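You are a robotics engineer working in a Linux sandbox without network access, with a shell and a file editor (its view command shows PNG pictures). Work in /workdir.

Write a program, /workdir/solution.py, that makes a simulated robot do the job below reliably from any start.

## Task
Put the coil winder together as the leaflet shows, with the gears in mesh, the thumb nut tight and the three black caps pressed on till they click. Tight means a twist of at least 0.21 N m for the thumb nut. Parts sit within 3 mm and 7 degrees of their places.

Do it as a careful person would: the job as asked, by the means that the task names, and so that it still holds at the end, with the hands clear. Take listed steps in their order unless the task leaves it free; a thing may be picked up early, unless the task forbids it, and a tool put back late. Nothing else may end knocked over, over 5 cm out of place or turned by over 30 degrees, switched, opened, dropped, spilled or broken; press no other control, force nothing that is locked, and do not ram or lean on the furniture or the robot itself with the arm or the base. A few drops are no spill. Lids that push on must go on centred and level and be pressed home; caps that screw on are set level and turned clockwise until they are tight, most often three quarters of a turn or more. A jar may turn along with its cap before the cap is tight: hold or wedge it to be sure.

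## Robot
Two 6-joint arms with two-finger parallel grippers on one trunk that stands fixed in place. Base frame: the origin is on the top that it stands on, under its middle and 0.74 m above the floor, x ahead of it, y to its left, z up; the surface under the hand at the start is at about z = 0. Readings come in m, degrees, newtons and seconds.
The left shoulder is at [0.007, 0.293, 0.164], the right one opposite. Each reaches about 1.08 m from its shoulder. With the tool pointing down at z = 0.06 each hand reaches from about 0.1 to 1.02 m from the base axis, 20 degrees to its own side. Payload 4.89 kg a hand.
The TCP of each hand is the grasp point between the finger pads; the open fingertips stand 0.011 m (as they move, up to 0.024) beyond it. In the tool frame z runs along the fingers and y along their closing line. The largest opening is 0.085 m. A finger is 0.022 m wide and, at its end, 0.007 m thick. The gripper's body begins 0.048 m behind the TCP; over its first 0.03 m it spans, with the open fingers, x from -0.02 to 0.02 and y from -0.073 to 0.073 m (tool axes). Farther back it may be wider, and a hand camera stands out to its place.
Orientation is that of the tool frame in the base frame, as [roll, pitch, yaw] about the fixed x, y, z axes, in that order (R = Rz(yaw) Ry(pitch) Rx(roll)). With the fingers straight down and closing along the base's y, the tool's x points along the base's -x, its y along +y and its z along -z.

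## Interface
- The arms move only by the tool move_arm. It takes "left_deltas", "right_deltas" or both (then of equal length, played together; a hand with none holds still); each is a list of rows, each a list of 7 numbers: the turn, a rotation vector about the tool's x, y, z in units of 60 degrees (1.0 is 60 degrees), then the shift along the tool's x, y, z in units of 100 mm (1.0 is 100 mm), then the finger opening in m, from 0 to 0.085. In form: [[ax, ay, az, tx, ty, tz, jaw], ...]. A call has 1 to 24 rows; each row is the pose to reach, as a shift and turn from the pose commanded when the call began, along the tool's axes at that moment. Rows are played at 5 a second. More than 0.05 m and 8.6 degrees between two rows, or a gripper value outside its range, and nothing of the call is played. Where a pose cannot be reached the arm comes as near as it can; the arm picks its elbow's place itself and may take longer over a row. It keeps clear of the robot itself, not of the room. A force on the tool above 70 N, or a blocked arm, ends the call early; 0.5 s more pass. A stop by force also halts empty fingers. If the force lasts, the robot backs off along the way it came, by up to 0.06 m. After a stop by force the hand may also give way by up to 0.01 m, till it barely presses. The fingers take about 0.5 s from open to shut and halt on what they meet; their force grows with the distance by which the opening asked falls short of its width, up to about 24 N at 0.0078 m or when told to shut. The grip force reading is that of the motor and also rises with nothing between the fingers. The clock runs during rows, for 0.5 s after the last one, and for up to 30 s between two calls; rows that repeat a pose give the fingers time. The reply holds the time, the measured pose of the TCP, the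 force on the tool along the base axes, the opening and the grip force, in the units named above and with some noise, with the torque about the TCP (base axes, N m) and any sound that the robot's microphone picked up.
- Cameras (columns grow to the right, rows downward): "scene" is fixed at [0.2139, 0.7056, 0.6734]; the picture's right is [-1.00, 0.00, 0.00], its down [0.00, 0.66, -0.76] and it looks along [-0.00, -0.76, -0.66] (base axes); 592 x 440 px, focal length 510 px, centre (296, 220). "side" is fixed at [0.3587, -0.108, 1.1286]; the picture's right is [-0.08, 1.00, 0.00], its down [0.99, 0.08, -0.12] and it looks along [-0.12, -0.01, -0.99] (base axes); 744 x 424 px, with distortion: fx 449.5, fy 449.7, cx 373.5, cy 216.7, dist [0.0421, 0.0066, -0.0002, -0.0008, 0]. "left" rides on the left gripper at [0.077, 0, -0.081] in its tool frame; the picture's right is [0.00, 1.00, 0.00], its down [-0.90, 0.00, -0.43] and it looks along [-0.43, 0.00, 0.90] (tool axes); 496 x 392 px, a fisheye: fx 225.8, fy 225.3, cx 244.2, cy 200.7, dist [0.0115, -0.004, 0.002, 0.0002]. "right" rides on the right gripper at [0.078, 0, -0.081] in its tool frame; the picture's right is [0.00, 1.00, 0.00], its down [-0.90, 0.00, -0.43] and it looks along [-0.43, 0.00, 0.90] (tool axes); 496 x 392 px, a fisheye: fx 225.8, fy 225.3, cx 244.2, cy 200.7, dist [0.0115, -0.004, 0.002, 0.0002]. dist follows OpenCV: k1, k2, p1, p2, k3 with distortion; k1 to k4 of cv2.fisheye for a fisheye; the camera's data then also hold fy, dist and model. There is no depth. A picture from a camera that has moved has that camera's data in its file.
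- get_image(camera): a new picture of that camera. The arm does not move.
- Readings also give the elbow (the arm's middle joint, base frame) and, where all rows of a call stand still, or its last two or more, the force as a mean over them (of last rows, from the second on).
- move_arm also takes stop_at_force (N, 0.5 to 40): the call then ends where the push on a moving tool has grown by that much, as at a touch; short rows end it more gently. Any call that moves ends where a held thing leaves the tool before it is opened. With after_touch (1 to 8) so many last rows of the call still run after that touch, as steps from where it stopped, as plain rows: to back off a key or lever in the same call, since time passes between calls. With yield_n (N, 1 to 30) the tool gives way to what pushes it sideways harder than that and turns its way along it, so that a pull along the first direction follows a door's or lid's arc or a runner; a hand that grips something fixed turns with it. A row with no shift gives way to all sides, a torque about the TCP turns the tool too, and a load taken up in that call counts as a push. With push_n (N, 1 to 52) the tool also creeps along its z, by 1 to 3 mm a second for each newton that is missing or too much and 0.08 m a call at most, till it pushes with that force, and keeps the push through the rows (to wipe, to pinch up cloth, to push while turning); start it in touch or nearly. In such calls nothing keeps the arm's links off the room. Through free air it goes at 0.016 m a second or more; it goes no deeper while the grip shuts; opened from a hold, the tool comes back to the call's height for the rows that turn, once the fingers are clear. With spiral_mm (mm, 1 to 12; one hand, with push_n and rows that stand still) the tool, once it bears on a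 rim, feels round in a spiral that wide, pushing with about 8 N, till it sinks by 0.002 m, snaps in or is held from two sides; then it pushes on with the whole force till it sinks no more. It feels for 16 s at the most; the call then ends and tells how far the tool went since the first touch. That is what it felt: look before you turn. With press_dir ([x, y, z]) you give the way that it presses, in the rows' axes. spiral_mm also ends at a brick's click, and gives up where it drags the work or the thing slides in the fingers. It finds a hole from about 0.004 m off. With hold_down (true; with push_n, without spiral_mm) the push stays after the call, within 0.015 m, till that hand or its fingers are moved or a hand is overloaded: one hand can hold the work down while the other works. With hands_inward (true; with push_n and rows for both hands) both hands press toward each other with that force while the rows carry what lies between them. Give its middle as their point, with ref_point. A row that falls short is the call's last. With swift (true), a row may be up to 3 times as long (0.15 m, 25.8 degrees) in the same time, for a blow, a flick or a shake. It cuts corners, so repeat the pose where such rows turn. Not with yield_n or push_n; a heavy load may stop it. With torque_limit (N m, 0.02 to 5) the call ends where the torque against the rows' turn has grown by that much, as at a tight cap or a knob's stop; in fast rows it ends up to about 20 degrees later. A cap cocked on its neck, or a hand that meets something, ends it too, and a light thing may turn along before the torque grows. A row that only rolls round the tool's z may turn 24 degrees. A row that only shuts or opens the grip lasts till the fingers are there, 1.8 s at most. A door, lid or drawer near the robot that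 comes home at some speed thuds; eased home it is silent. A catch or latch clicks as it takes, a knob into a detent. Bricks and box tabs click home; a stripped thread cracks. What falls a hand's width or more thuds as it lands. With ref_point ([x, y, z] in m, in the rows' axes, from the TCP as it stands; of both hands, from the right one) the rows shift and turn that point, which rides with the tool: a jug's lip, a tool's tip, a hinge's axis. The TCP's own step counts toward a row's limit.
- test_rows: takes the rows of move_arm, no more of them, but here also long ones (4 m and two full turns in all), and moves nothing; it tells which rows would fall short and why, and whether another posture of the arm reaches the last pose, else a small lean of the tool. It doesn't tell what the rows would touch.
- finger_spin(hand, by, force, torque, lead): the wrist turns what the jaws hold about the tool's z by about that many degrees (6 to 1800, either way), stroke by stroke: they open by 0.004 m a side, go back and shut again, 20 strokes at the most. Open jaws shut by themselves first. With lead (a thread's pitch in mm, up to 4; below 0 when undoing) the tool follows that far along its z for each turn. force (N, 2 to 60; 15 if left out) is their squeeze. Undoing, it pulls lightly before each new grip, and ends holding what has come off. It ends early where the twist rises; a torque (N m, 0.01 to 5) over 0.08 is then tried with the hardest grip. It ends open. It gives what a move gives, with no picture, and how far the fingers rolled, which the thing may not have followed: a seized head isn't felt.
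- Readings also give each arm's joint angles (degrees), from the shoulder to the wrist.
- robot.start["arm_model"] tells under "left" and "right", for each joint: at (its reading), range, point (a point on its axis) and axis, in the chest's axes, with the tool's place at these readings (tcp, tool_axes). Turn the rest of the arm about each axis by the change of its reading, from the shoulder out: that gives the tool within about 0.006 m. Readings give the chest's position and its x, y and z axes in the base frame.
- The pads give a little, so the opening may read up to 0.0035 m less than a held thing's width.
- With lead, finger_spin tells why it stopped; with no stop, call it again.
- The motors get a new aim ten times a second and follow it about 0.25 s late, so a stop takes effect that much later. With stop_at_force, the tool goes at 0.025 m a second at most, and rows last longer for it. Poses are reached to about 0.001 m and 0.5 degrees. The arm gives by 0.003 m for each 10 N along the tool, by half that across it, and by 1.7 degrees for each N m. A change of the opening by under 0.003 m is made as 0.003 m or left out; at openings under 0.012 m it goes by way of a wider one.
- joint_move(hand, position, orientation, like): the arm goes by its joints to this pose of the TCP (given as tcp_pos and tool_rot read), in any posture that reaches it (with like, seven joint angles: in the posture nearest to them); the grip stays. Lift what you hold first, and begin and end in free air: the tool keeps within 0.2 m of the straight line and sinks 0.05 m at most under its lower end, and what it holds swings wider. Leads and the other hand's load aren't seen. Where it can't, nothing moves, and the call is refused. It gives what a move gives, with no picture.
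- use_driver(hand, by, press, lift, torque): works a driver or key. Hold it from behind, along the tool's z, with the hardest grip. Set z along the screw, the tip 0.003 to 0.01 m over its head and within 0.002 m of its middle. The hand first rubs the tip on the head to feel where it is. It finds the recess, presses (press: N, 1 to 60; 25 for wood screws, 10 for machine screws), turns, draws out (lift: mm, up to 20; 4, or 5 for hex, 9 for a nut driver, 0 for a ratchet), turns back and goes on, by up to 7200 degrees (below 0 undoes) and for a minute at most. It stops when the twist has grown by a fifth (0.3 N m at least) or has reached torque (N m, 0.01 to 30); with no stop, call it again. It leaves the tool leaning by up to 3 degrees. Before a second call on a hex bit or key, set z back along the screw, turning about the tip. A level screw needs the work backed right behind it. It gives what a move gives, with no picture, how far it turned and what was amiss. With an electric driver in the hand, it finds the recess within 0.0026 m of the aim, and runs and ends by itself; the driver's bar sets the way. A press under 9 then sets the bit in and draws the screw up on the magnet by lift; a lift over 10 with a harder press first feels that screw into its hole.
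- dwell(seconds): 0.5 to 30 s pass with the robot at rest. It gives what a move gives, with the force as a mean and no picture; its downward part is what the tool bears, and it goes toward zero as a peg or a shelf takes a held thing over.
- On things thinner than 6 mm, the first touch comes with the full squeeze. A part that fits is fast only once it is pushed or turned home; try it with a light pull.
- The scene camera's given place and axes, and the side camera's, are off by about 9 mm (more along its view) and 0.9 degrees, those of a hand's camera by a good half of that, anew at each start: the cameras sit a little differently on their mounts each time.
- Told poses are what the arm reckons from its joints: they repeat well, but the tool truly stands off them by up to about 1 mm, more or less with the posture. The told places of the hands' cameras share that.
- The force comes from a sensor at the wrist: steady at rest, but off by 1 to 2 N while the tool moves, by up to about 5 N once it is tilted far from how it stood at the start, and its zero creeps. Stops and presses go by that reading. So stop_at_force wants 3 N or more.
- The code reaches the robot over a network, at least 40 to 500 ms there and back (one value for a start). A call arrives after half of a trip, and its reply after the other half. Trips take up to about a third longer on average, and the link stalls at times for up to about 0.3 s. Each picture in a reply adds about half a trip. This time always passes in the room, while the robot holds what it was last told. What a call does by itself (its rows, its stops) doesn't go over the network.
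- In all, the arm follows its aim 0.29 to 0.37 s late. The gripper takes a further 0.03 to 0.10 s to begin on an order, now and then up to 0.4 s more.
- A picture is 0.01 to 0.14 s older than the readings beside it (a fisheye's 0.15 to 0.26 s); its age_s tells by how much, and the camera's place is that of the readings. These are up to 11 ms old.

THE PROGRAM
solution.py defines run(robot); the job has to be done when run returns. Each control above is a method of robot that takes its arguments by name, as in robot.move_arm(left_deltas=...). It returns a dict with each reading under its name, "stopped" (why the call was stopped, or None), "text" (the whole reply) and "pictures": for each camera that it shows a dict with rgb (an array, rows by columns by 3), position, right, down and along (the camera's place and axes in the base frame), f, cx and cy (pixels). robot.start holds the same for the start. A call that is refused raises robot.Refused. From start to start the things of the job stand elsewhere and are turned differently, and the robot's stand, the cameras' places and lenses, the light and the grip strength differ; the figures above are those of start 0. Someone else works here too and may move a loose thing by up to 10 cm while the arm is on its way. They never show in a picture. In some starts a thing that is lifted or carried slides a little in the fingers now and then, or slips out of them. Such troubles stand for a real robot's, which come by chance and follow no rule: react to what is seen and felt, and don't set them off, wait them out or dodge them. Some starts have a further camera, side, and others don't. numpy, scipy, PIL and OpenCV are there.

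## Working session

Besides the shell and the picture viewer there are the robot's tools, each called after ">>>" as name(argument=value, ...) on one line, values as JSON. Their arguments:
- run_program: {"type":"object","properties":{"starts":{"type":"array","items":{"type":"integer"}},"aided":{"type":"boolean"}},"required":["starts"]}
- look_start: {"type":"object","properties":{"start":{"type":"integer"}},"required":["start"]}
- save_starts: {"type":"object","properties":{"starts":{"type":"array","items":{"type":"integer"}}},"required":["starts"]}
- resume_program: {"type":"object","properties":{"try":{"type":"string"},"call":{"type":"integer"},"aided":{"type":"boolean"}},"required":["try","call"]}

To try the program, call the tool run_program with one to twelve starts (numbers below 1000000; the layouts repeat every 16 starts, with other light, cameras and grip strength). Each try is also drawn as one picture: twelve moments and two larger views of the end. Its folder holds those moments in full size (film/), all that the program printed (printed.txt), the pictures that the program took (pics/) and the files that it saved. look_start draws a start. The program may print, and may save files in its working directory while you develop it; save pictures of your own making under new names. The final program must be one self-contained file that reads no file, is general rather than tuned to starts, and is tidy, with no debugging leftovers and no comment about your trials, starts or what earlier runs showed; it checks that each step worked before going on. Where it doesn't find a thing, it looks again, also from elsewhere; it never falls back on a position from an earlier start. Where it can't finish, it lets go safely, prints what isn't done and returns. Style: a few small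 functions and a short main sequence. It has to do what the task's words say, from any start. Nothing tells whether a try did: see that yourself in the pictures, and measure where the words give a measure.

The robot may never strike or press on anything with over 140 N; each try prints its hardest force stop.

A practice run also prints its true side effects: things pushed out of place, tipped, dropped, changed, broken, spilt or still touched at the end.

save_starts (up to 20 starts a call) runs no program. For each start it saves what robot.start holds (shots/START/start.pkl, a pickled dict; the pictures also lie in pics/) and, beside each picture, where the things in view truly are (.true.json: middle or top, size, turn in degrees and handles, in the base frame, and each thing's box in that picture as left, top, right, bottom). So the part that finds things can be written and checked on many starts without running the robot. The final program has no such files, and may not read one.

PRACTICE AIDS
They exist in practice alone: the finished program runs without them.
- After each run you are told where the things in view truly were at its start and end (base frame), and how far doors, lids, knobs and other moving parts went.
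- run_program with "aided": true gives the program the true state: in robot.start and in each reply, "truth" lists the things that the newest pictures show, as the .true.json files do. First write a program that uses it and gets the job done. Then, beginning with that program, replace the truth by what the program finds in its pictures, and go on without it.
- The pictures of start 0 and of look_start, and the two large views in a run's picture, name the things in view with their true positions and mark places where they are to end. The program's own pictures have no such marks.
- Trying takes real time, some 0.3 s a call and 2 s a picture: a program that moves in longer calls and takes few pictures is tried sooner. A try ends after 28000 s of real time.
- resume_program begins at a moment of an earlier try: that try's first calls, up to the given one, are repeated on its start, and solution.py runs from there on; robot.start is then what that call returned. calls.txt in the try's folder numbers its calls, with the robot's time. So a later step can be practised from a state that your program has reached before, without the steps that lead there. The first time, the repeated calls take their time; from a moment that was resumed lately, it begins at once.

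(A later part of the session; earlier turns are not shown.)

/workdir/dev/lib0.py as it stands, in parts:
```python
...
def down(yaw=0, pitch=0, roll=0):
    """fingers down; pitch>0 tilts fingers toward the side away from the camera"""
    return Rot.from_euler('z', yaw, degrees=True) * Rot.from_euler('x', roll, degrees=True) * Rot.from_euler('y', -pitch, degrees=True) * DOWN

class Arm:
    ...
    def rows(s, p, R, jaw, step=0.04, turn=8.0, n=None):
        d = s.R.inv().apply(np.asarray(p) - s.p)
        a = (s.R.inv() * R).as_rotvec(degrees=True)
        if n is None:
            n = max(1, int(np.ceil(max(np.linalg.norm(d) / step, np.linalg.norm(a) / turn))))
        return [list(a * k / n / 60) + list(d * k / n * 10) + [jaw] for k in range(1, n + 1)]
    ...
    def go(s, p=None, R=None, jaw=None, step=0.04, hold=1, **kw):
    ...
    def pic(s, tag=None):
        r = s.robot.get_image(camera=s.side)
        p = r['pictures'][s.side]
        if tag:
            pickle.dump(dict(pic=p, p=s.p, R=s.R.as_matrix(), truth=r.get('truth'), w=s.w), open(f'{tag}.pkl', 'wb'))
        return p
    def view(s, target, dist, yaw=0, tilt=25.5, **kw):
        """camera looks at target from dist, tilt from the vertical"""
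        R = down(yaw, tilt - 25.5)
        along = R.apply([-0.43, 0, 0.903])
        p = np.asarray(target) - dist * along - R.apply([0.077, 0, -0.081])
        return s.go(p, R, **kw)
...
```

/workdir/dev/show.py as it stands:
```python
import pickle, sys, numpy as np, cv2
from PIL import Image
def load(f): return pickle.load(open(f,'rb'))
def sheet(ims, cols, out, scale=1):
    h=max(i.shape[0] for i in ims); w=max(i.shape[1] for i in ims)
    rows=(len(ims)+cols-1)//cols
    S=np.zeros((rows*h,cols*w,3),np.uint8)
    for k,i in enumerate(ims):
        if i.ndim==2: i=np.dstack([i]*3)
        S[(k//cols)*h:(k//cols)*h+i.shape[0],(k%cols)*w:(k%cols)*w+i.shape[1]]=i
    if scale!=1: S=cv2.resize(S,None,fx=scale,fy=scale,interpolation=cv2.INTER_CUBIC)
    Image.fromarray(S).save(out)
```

View /workdir/v/a.png

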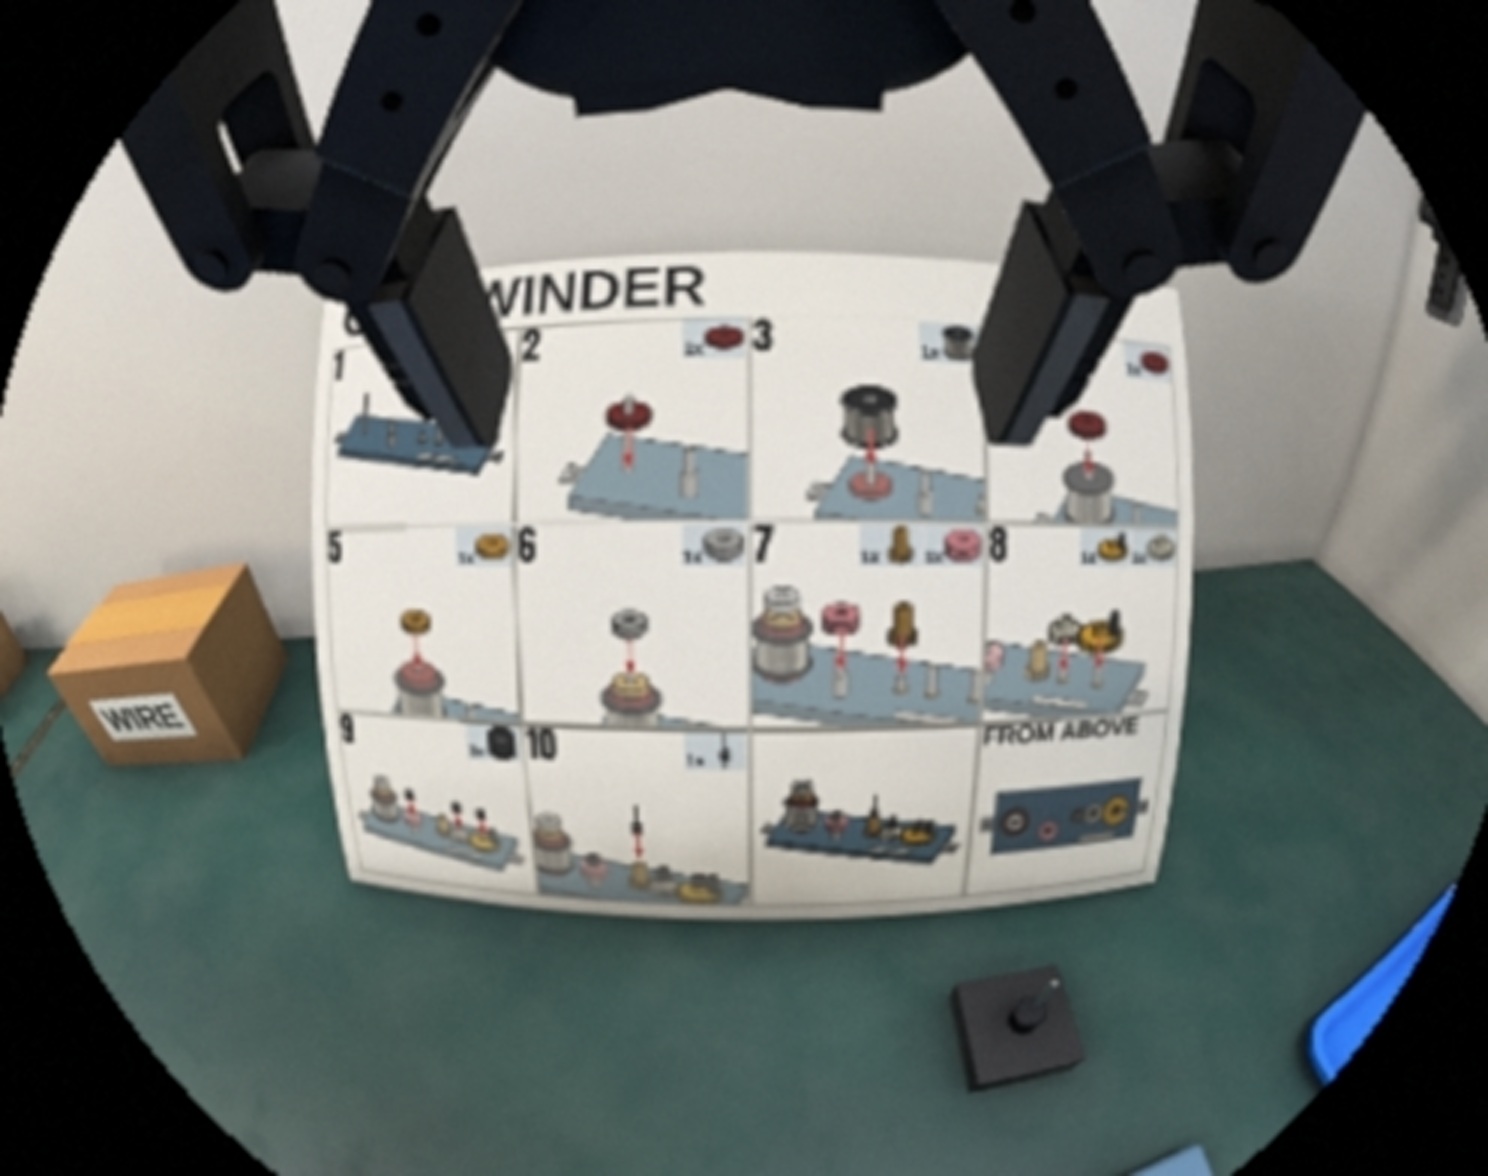

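View /workdir/v/l0.png

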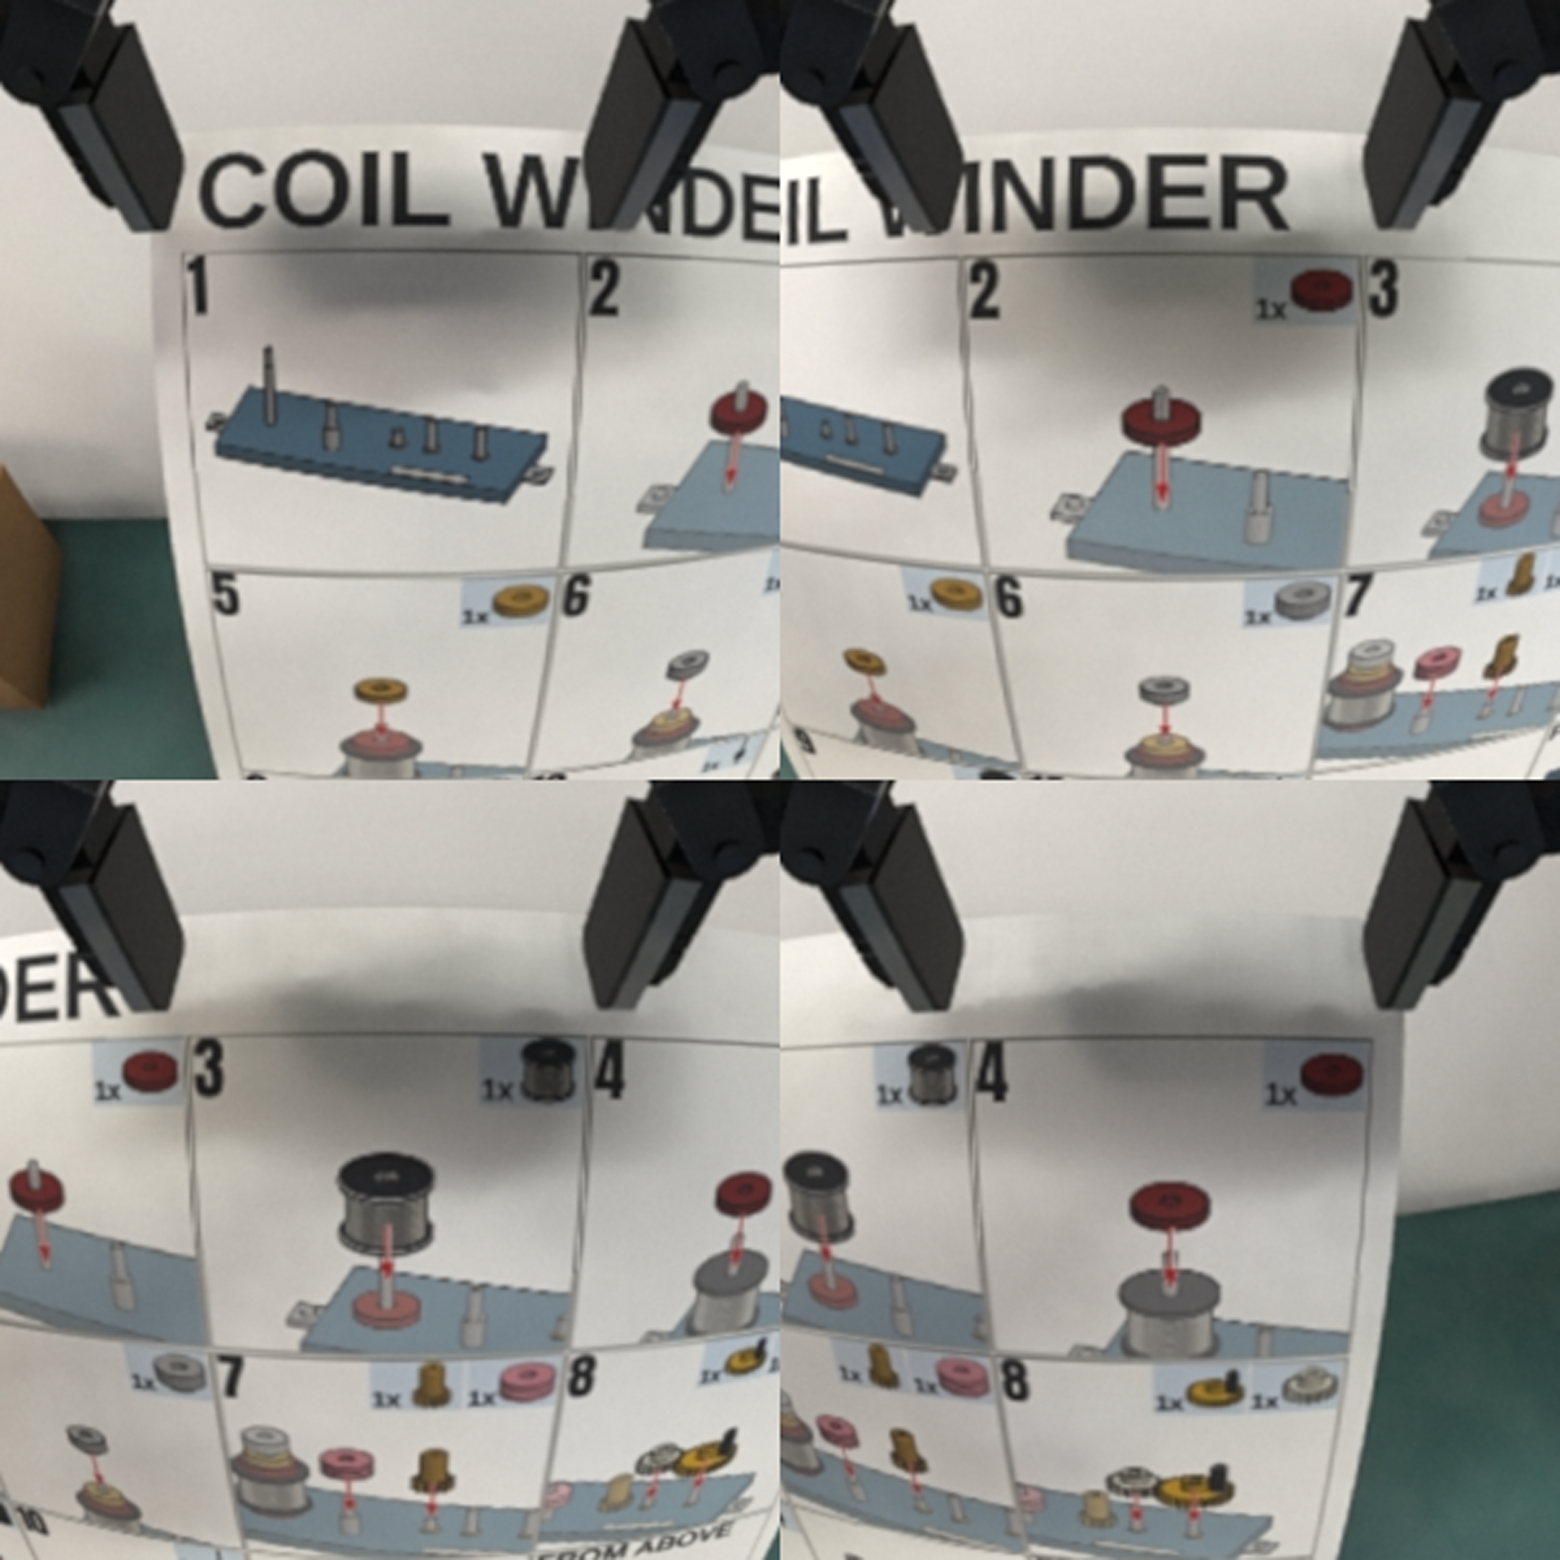

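View /workdir/v/l1.png

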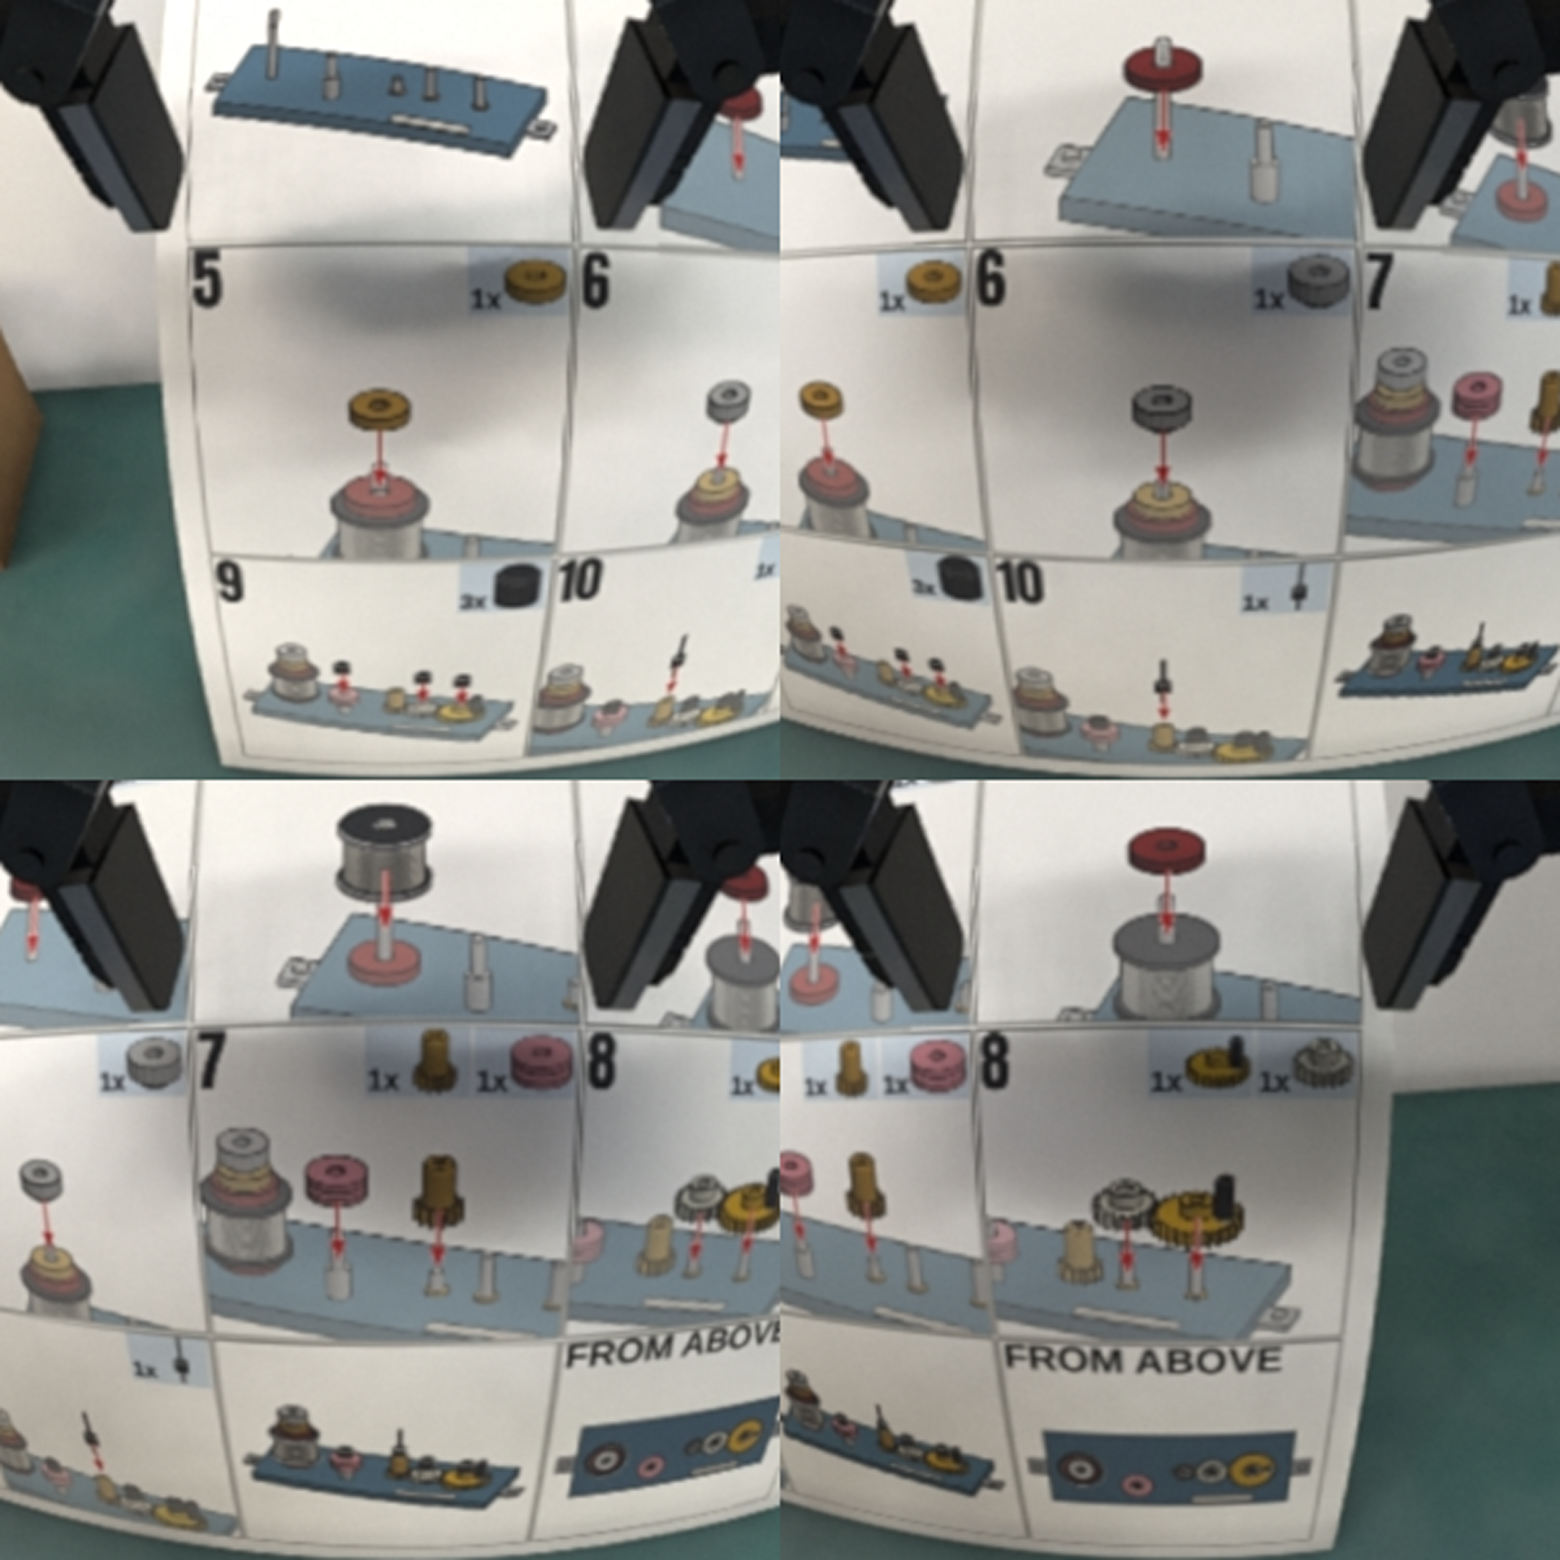

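View /workdir/v/b.png

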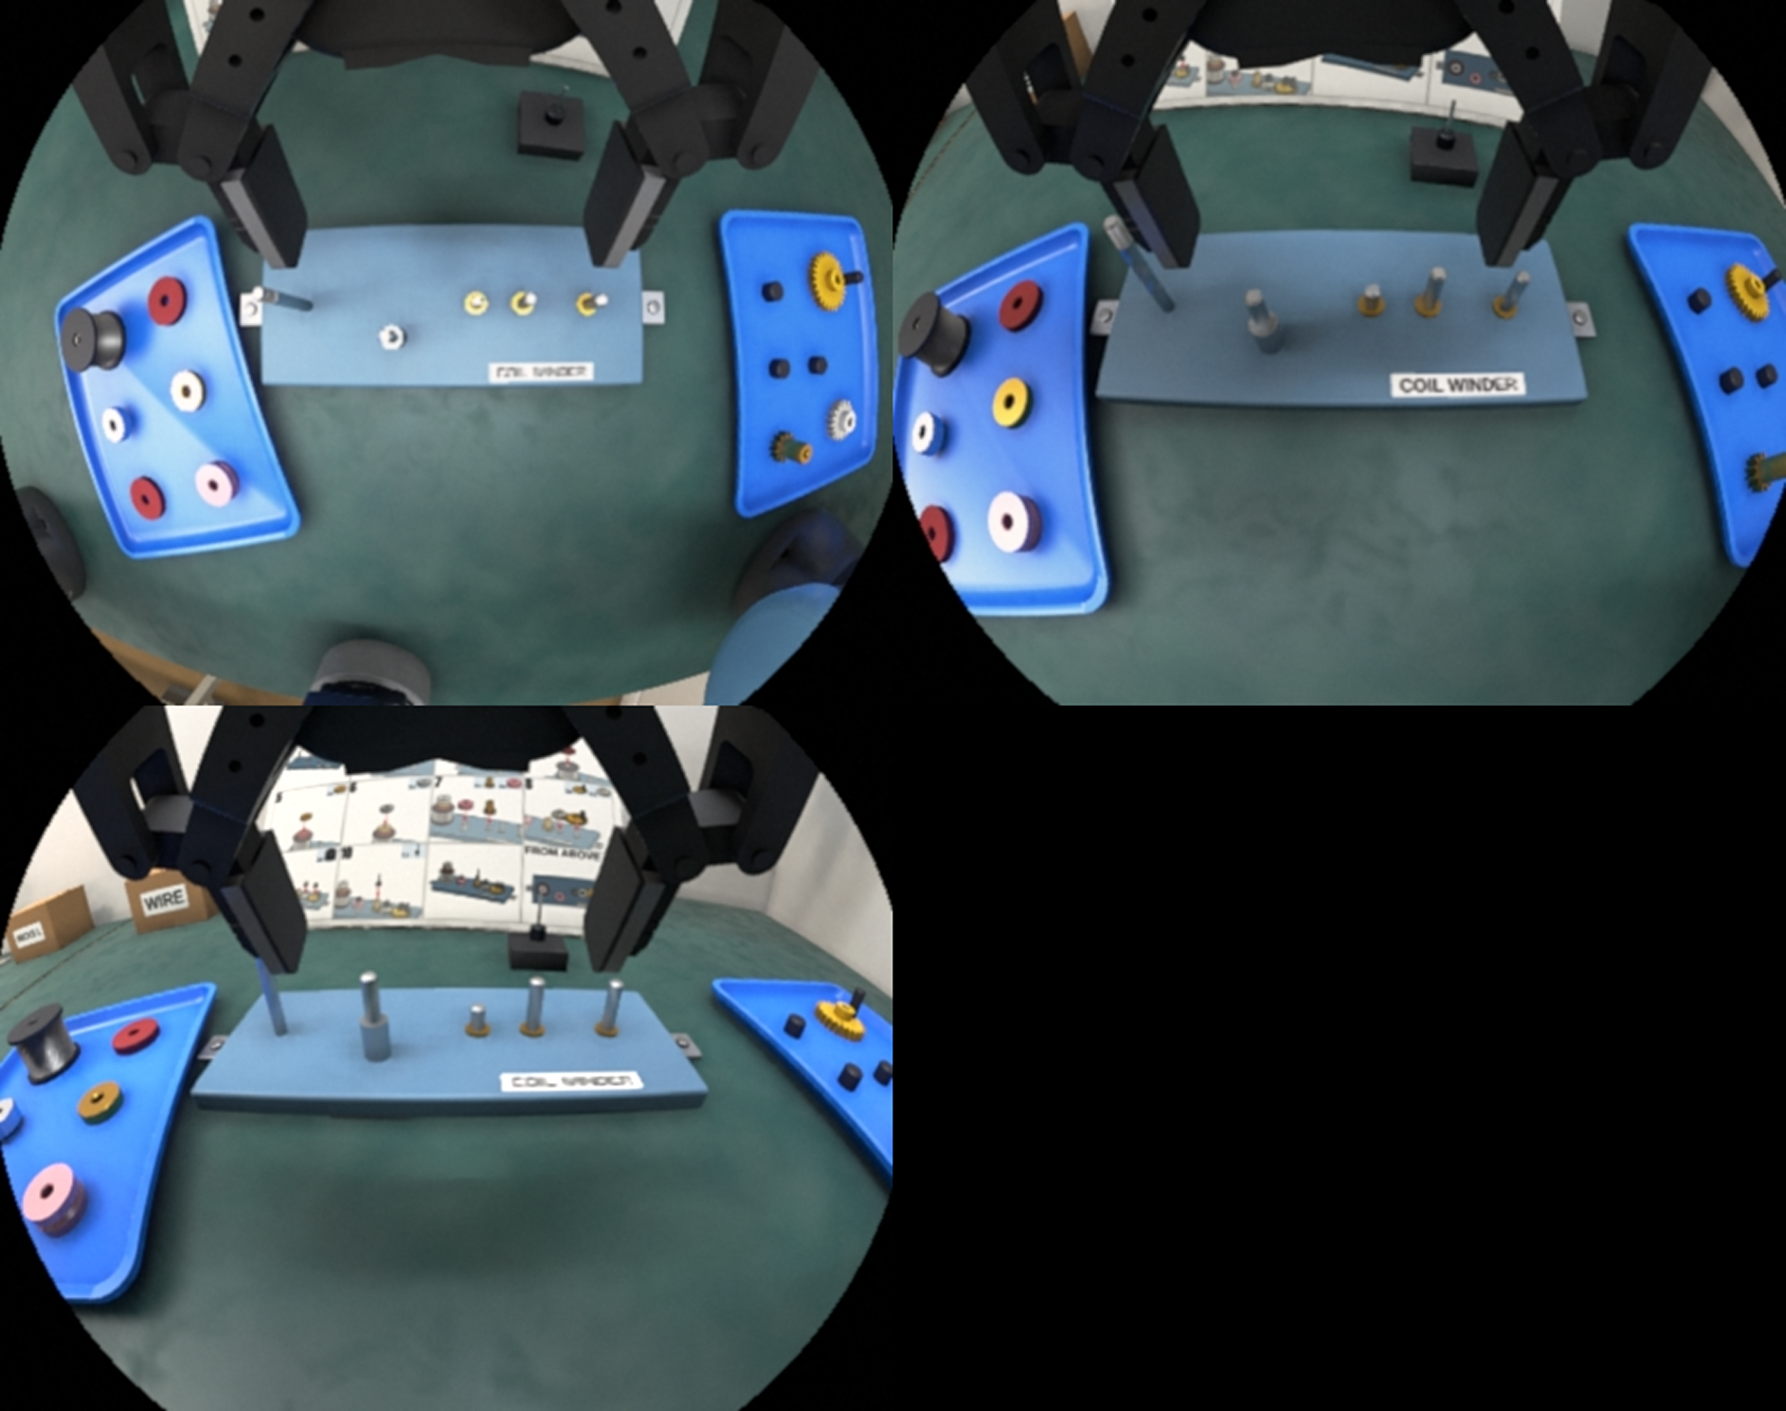

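View /workdir/v/l2.png

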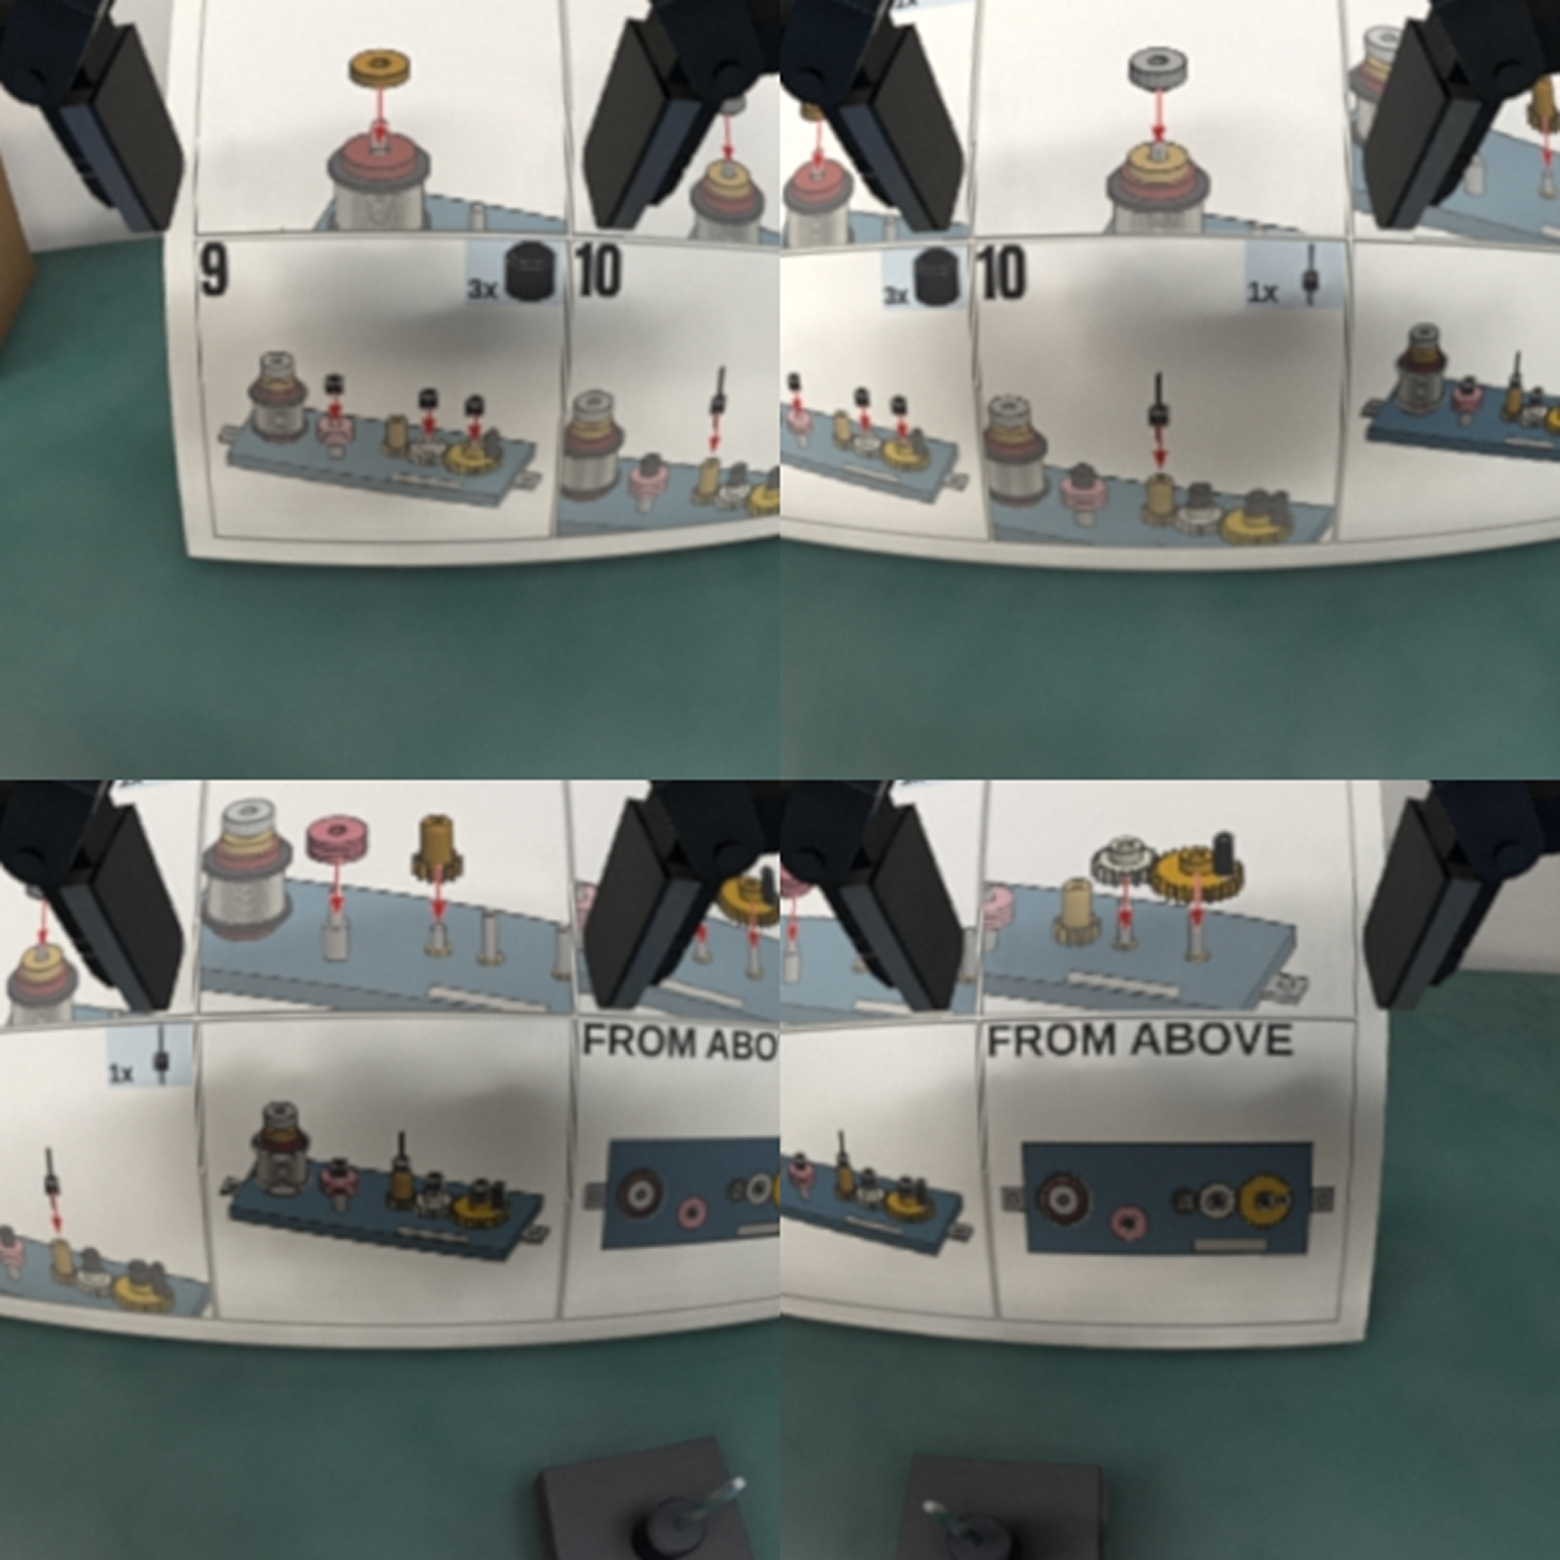

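View /workdir/runs/002_start0/film.png

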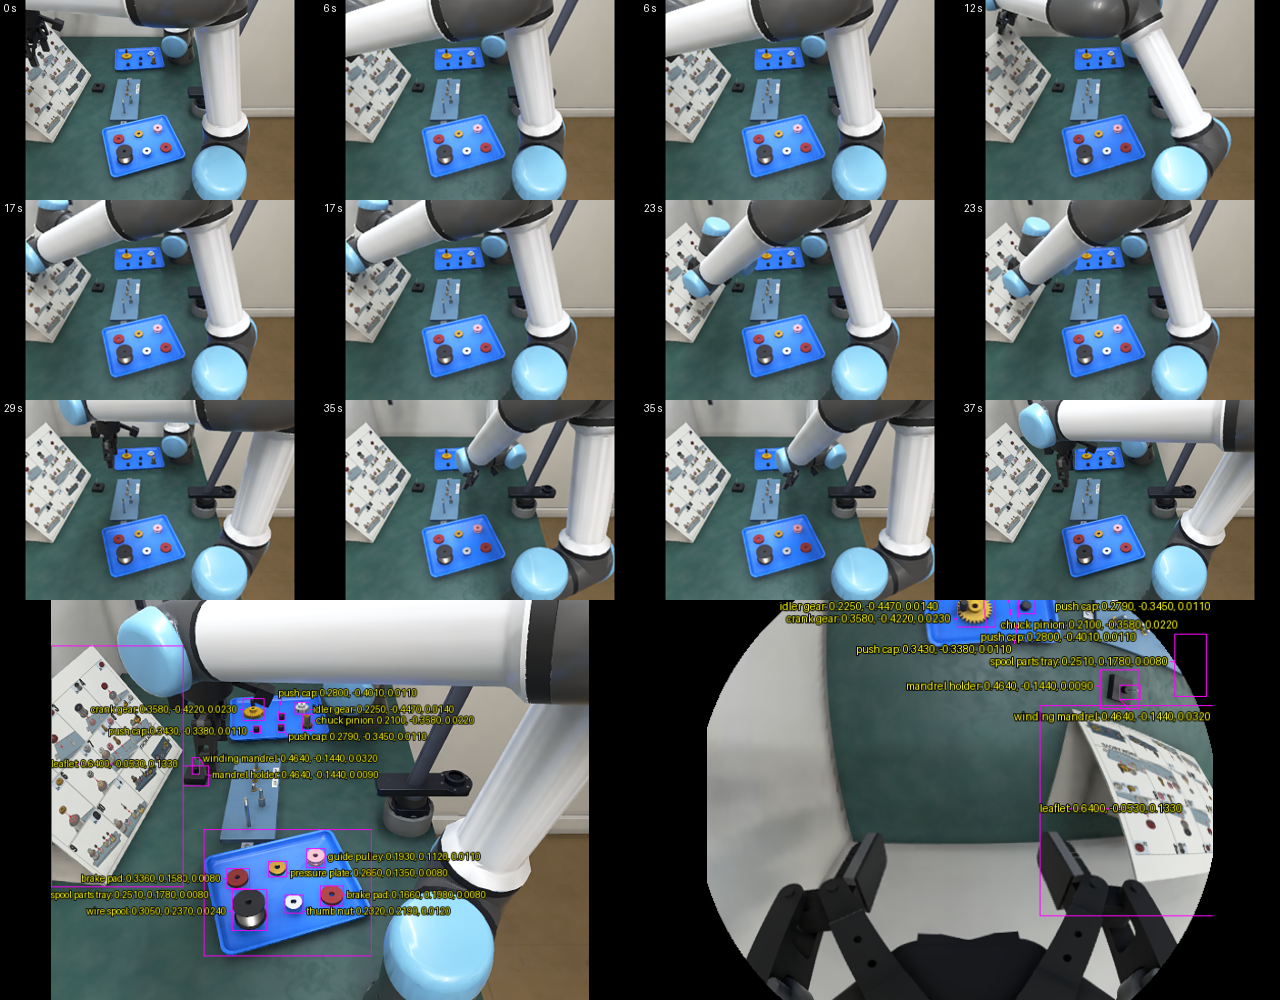

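```bash
cd /workdir/dev && python3 -c "
from show import *
d='../runs/002_start0/'
for j in range(3):
    x=load(d+f'base_{j}.pkl')
    print([t['name'] for t in x['truth']])
print(x['truth'])
print({k:v for k,v in x['pic'].items() if k!='rgb'})
"
```

```text
['brake pad', 'brake pad', 'wire spool', 'pressure plate', 'guide pulley', 'chuck pinion', 'idler gear', 'crank gear', 'winding mandrel', 'thumb nut', 'push cap', 'push cap', 'push cap', 'mandrel holder', 'leaflet', 'spool parts tray']
['brake pad', 'brake pad', 'wire spool', 'pressure plate', 'guide pulley', 'chuck pinion', 'idler gear', 'crank gear', 'winding mandrel', 'thumb nut', 'push cap', 'push cap', 'push cap', 'mandrel holder', 'spool parts tray', 'leaflet']
['brake pad', 'brake pad', 'wire spool', 'pressure plate', 'guide pulley', 'chuck pinion', 'idler gear', 'crank gear', 'winding mandrel', 'thumb nut', 'push cap', 'push cap', 'push cap', 'mandrel holder', 'spool parts tray', 'gear tray']
[{'name': 'brake pad', 'centre': [0.166, 0.198, 0.008], 'size': [0.04, 0.04, 0.008], 'yaw': -72.0, 'tilt': 0, 'foot_top_z': [0.004, 0.012]}, {'name': 'brake pad', 'centre': [0.336, 0.158, 0.008], 'size': [0.04, 0.04, 0.008], 'yaw': -72.0, 'tilt': 0, 'foot_top_z': [0.004, 0.012]}, {'name': 'wire spool', 'centre': [0.305, 0.237, 0.024], 'size': [0.054, 0.054, 0.04], 'yaw': -72.0, 'tilt': 0, 'foot_top_z': [0.004, 0.044]}, {'name': 'pressure plate', 'centre': [0.265, 0.135, 0.008], 'size': [0.032, 0.032, 0.008], 'yaw': -72.0, 'tilt': 0, 'foot_top_z': [0.004, 0.012]}, {'name': 'guide pulley', 'centre': [0.193, 0.112, 0.011], 'size': [0.034, 0.034, 0.014], 'yaw': -72.0, 'tilt': 0, 'foot_top_z': [0.004, 0.018]}, {'name': 'chuck pinion', 'centre': [0.21, -0.358, 0.022], 'size': [0.028, 0.028, 0.036], 'yaw': -83.0, 'tilt': 0, 'foot_top_z':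 [0.004, 0.04]}, {'name': 'idler gear', 'centre': [0.225, -0.447, 0.014], 'size': [0.04, 0.04, 0.02], 'yaw': -83.0, 'tilt': 0, 'foot_top_z': [0.004, 0.024]}, {'name': 'crank gear', 'centre': [0.358, -0.422, 0.023], 'size': [0.056, 0.056, 0.038], 'yaw': -83.0, 'tilt': 0, 'foot_top_z': [0.004, 0.042]}, {'name': 'winding mandrel', 'centre': [0.464, -0.144, 0.032], 'size': [0.014, 0.014, 0.056], 'yaw': -94.0, 'tilt': 0, 'foot_top_z': [0.004, 0.06]}, {'name': 'thumb nut', 'centre': [0.232, 0.219, 0.012], 'size': [0.03, 0.03, 0.016], 'yaw': -72.0, 'tilt': 0, 'foot_top_z': [0.004, 0.02]}, {'name': 'push cap', 'centre': [0.279, -0.345, 0.011], 'size': [0.017, 0.017, 0.014], 'yaw': -83.0, 'tilt': 0, 'foot_top_z': [0.004, 0.018]}, {'name': 'push cap', 'centre': [0.28, -0.401, 0.011], 'size': [0.017, 0.017, 0.014], 'yaw': -83.0, 'tilt': 0, 'foot_top_z': [0.004, 0.018]}, {'name': 'push cap', 'centre': [0.343, -0.338, 0.011], 'size': [0.017, 0.017, 0.014], 'yaw': -83.0, 'tilt': 0, 'foot_top_z': [0.004, 0.018]}, {'name': 'mandrel holder', 'centre': [0.464, -0.144, 0.009], 'size': [0.048, 0.048, 0.018], 'yaw': -94.0, 'tilt': 0, 'foot_top_z': [0.0, 0.018]}, {'name': 'spool parts tray', 'centre': [0.251, 0.178, 0.008], 'size': [0.21, 0.25, 0.016], 'yaw': -72.0, 'tilt': 0, 'foot_top_z': [0.0, 0.016]}, {'name': 'gear tray', 'centre': [0.29, -0.399, 0.008], 'size': [0.21, 0.25, 0.016], 'yaw': -83.0, 'tilt': 0, 'foot_top_z': [0.0, 0.016]}]
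{'position': array([ 0.1372, -0.0694,  0.1366]), 'right': array([0.0013, 1.    , 0.0042]), 'down': array([ 0.5778, -0.0042,  0.8161]), 'along': array([ 0.8161,  0.0015, -0.5778]), 'f': 225.8, 'cx': 244.2, 'cy': 200.7, 'fy': 225.3, 'dist': array([ 0.0115, -0.004 ,  0.002 ,  0.0002]), 'model': 'fisheye', 'age_s': 0.202}
```

```bash
cd /workdir/dev && cat > geo.py <<'EOF'
import numpy as np
def axes(pic): return np.array([pic['right'], pic['down'], pic['along']], float).T
def project(pic, P, C=None, A=None):
    C = np.array(pic['position']) if C is None else C
    A = axes(pic) if A is None else A
    q = (np.asarray(P) - C) @ A
    r = np.hypot(q[..., 0], q[..., 1]) + 1e-12
    t = np.arctan2(r, q[..., 2]); k = pic['dist']
    td = t * (1 + k[0]*t**2 + k[1]*t**4 + k[2]*t**6 + k[3]*t**8)
    return np.stack([pic['f']*td*q[..., 0]/r + pic['cx'], pic['fy']*td*q[..., 1]/r + pic['cy']], -1)
def ray(pic, uv, A=None):
    A = axes(pic) if A is None else A
    uv = np.asarray(uv, float)
    x = (uv[..., 0]-pic['cx'])/pic['f']; y = (uv[..., 1]-pic['cy'])/pic['fy']
    td = np.hypot(x, y) + 1e-12; t = td.copy(); k = pic['dist']
    for _ in range(6): t = td/(1 + k[0]*t**2 + k[1]*t**4 + k[2]*t**6 + k[3]*t**8)
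    return np.stack([np.sin(t)*x/td, np.sin(t)*y/td, np.cos(t)], -1) @ A.T
def onplane(pic, uv, z):
    d = ray(pic, uv); C = np.array(pic['position'])
    return C + d*((z-C[2])/d[..., 2])[..., None]
EOF
python3 -c "
from show import *; from geo import *
import glob
d='../runs/002_start0/'
x=load(d+'base_0.pkl')['pic']
for n,(u,v) in dict(spool=(310,305),pul=(392,338),pin=(476,302),idl=(523,303),crk=(589,304),c1=(264,383),c2=(641,383),c3=(640,230)).items():
    print(n,onplane(x,np.array([495-u/1.8,391-v/1.8]),0.014).round(4))
for f in sorted(glob.glob(d+'*.pkl')):
    x=load(f); R=x['R']; p=x['pic']
    print((R.T@(p['position']-x['p'])).round(4), (R.T@p['along']).round(4), (R.T@p['right']).round(4))
"
cat > e2.py <<'EOF'
def run(robot):
    L, Rr = Arm(robot, 'left'), Arm(robot, 'right')
    T = robot.start['truth']
    tr = lambda n, i=0: np.array([t for t in T if t['name'] == n][i]['centre'])
    b = np.array([0.307, -0.080, 0.02])
    L.go([0.35, 0.0, 0.30])
    for p, y in [([0.204, 0.423, 0.02], 0), ([0.204, 0.423, 0.02], 90), ([0.3, -0.5, 0.02], 0), ([0.166, 0.198, 0.02], 0)]:
        r = robot.test_rows(left_deltas=[[float(v) for v in x] for x in L.rows(p, down(y), 0.085, n=1)])
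        print(r)
    def base_views(A):
        k = 0
        for y, t, d, off in [(0, 0, 0.26, 0), (0, 25, 0.21, 0), (0, 25, 0.21, 0.07), (0, 25, 0.21, -0.07), (45, 25, 0.22, 0), (90, 25, 0.22, 0), (90, 10, 0.25, 0), (0, 45, 0.24, 0), (-45, 25, 0.22, 0), (-90, 25, 0.22, 0), (-90, 10, 0.25, 0), (0, 25, 0.32, 0)]:
            r = A.view(b + [0, off, 0], d, y, t, hold=2); print(A.side, y, t, r['stopped'], A.p, r[A.side + '_joint angles']); A.pic(f'base_{A.side}_{k}'); k += 1
    base_views(L)
    for n, i in [('brake pad', 1), ('wire spool', 0), ('pressure plate', 0), ('thumb nut', 0), ('guide pulley', 0)]:
        c = tr(n, i)
        L.go([c[0], c[1], 0.15], down())
        r = L.view(c, 0.14 if n != 'wire spool' else 0.16, 0, 25.5, hold=2); print(n, r['stopped'], L.p); L.pic('part_' + n.replace(' ', '_'))
    L.go([0.35, 0.35, 0.25], down())
    Rr.go([0.35, -0.3, 0.3])
    base_views(Rr)
    for n, i in [('crank gear', 0), ('idler gear', 0), ('chuck pinion', 0), ('push cap', 0), ('winding mandrel', 0)]:
        c = tr(n, i)
        Rr.go([c[0], c[1], 0.15], down())
        r = Rr.view(c, 0.14, 0, 25.5, hold=2); print(n, r['stopped'], Rr.p); Rr.pic('part_' + n.replace(' ', '_'))
    Rr.go([0.35, -0.3, 0.3])
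EOF
cat lib0.py e2.py > ../solution.py
```

```text
spool [0.3273 0.029  0.014 ]
pul [ 0.3045 -0.0287  0.014 ]
pin [ 0.3282 -0.0842  0.014 ]
idl [ 0.3277 -0.1156  0.014 ]
crk [ 0.3277 -0.1619  0.014 ]
c1 [0.2728 0.0649 0.014 ]
c2 [ 0.2726 -0.202   0.014 ]
c3 [ 0.3829 -0.2046  0.014 ]
[ 0.0767  0.0006 -0.0822] [-0.4322  0.0014  0.9018] [ 9.0e-04  1.0e+00 -1.1e-03]
[ 0.0763  0.0005 -0.0818] [-0.4319  0.0016  0.902 ] [ 2.0e-04  1.0e+00 -1.6e-03]
[ 0.0759  0.0007 -0.0815] [-0.4305  0.0012  0.9025] [-1.0e-04  1.0e+00 -1.2e-03]
[ 0.0762  0.0012 -0.0817] [-4.305e-01 -6.000e-04  9.026e-01] [-1.100e-03  9.999e-01  2.000e-04]
[ 0.0763  0.0007 -0.0814] [-0.4321  0.0019  0.9018] [ 0.0013  1.0001 -0.0014]
[ 0.0758  0.0008 -0.0818] [-0.4309  0.0022  0.9024] [ 0.0011  1.     -0.0018]
[ 0.0763  0.0011 -0.0816] [-4.304e-01 -5.000e-04  9.026e-01] [-2.3000e-03  1.0001e+00 -4.0000e-04]
[ 0.0762  0.0005 -0.0816] [-0.4311  0.0017  0.9024] [-0.      1.     -0.0019]
[ 0.0763  0.0006 -0.0814] [-0.4314  0.0019  0.9022] [ 9.000e-04  9.999e-01 -1.700e-03]
[ 0.0764  0.0007 -0.0814] [-0.4314  0.0015  0.9021] [ 6.0e-04  1.0e+00 -1.5e-03]
[ 0.0758  0.0005 -0.0816] [-0.4307  0.0016  0.9025] [ 2.0e-04  1.0e+00 -1.7e-03]
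[ 0.076   0.0008 -0.0817] [-4.311e-01  5.000e-04  9.023e-01] [ 0.000e+00  9.999e-01 -5.000e-04]
[ 0.0762  0.0009 -0.0814] [-4.312e-01  9.000e-04  9.023e-01] [ 3.e-04  1.e+00 -9.e-04]
[ 0.076   0.001  -0.0817] [-4.310e-01  6.000e-04  9.023e-01] [ 2.000e-04  9.999e-01 -6.000e-04]
[ 0.0762  0.0005 -0.0816] [-0.4318  0.0021  0.902 ] [ 0.0013  1.     -0.0017]
[ 0.0761  0.0008 -0.0814] [-0.4314  0.0019  0.9021] [ 6.0e-04  1.0e+00 -1.9e-03]
```

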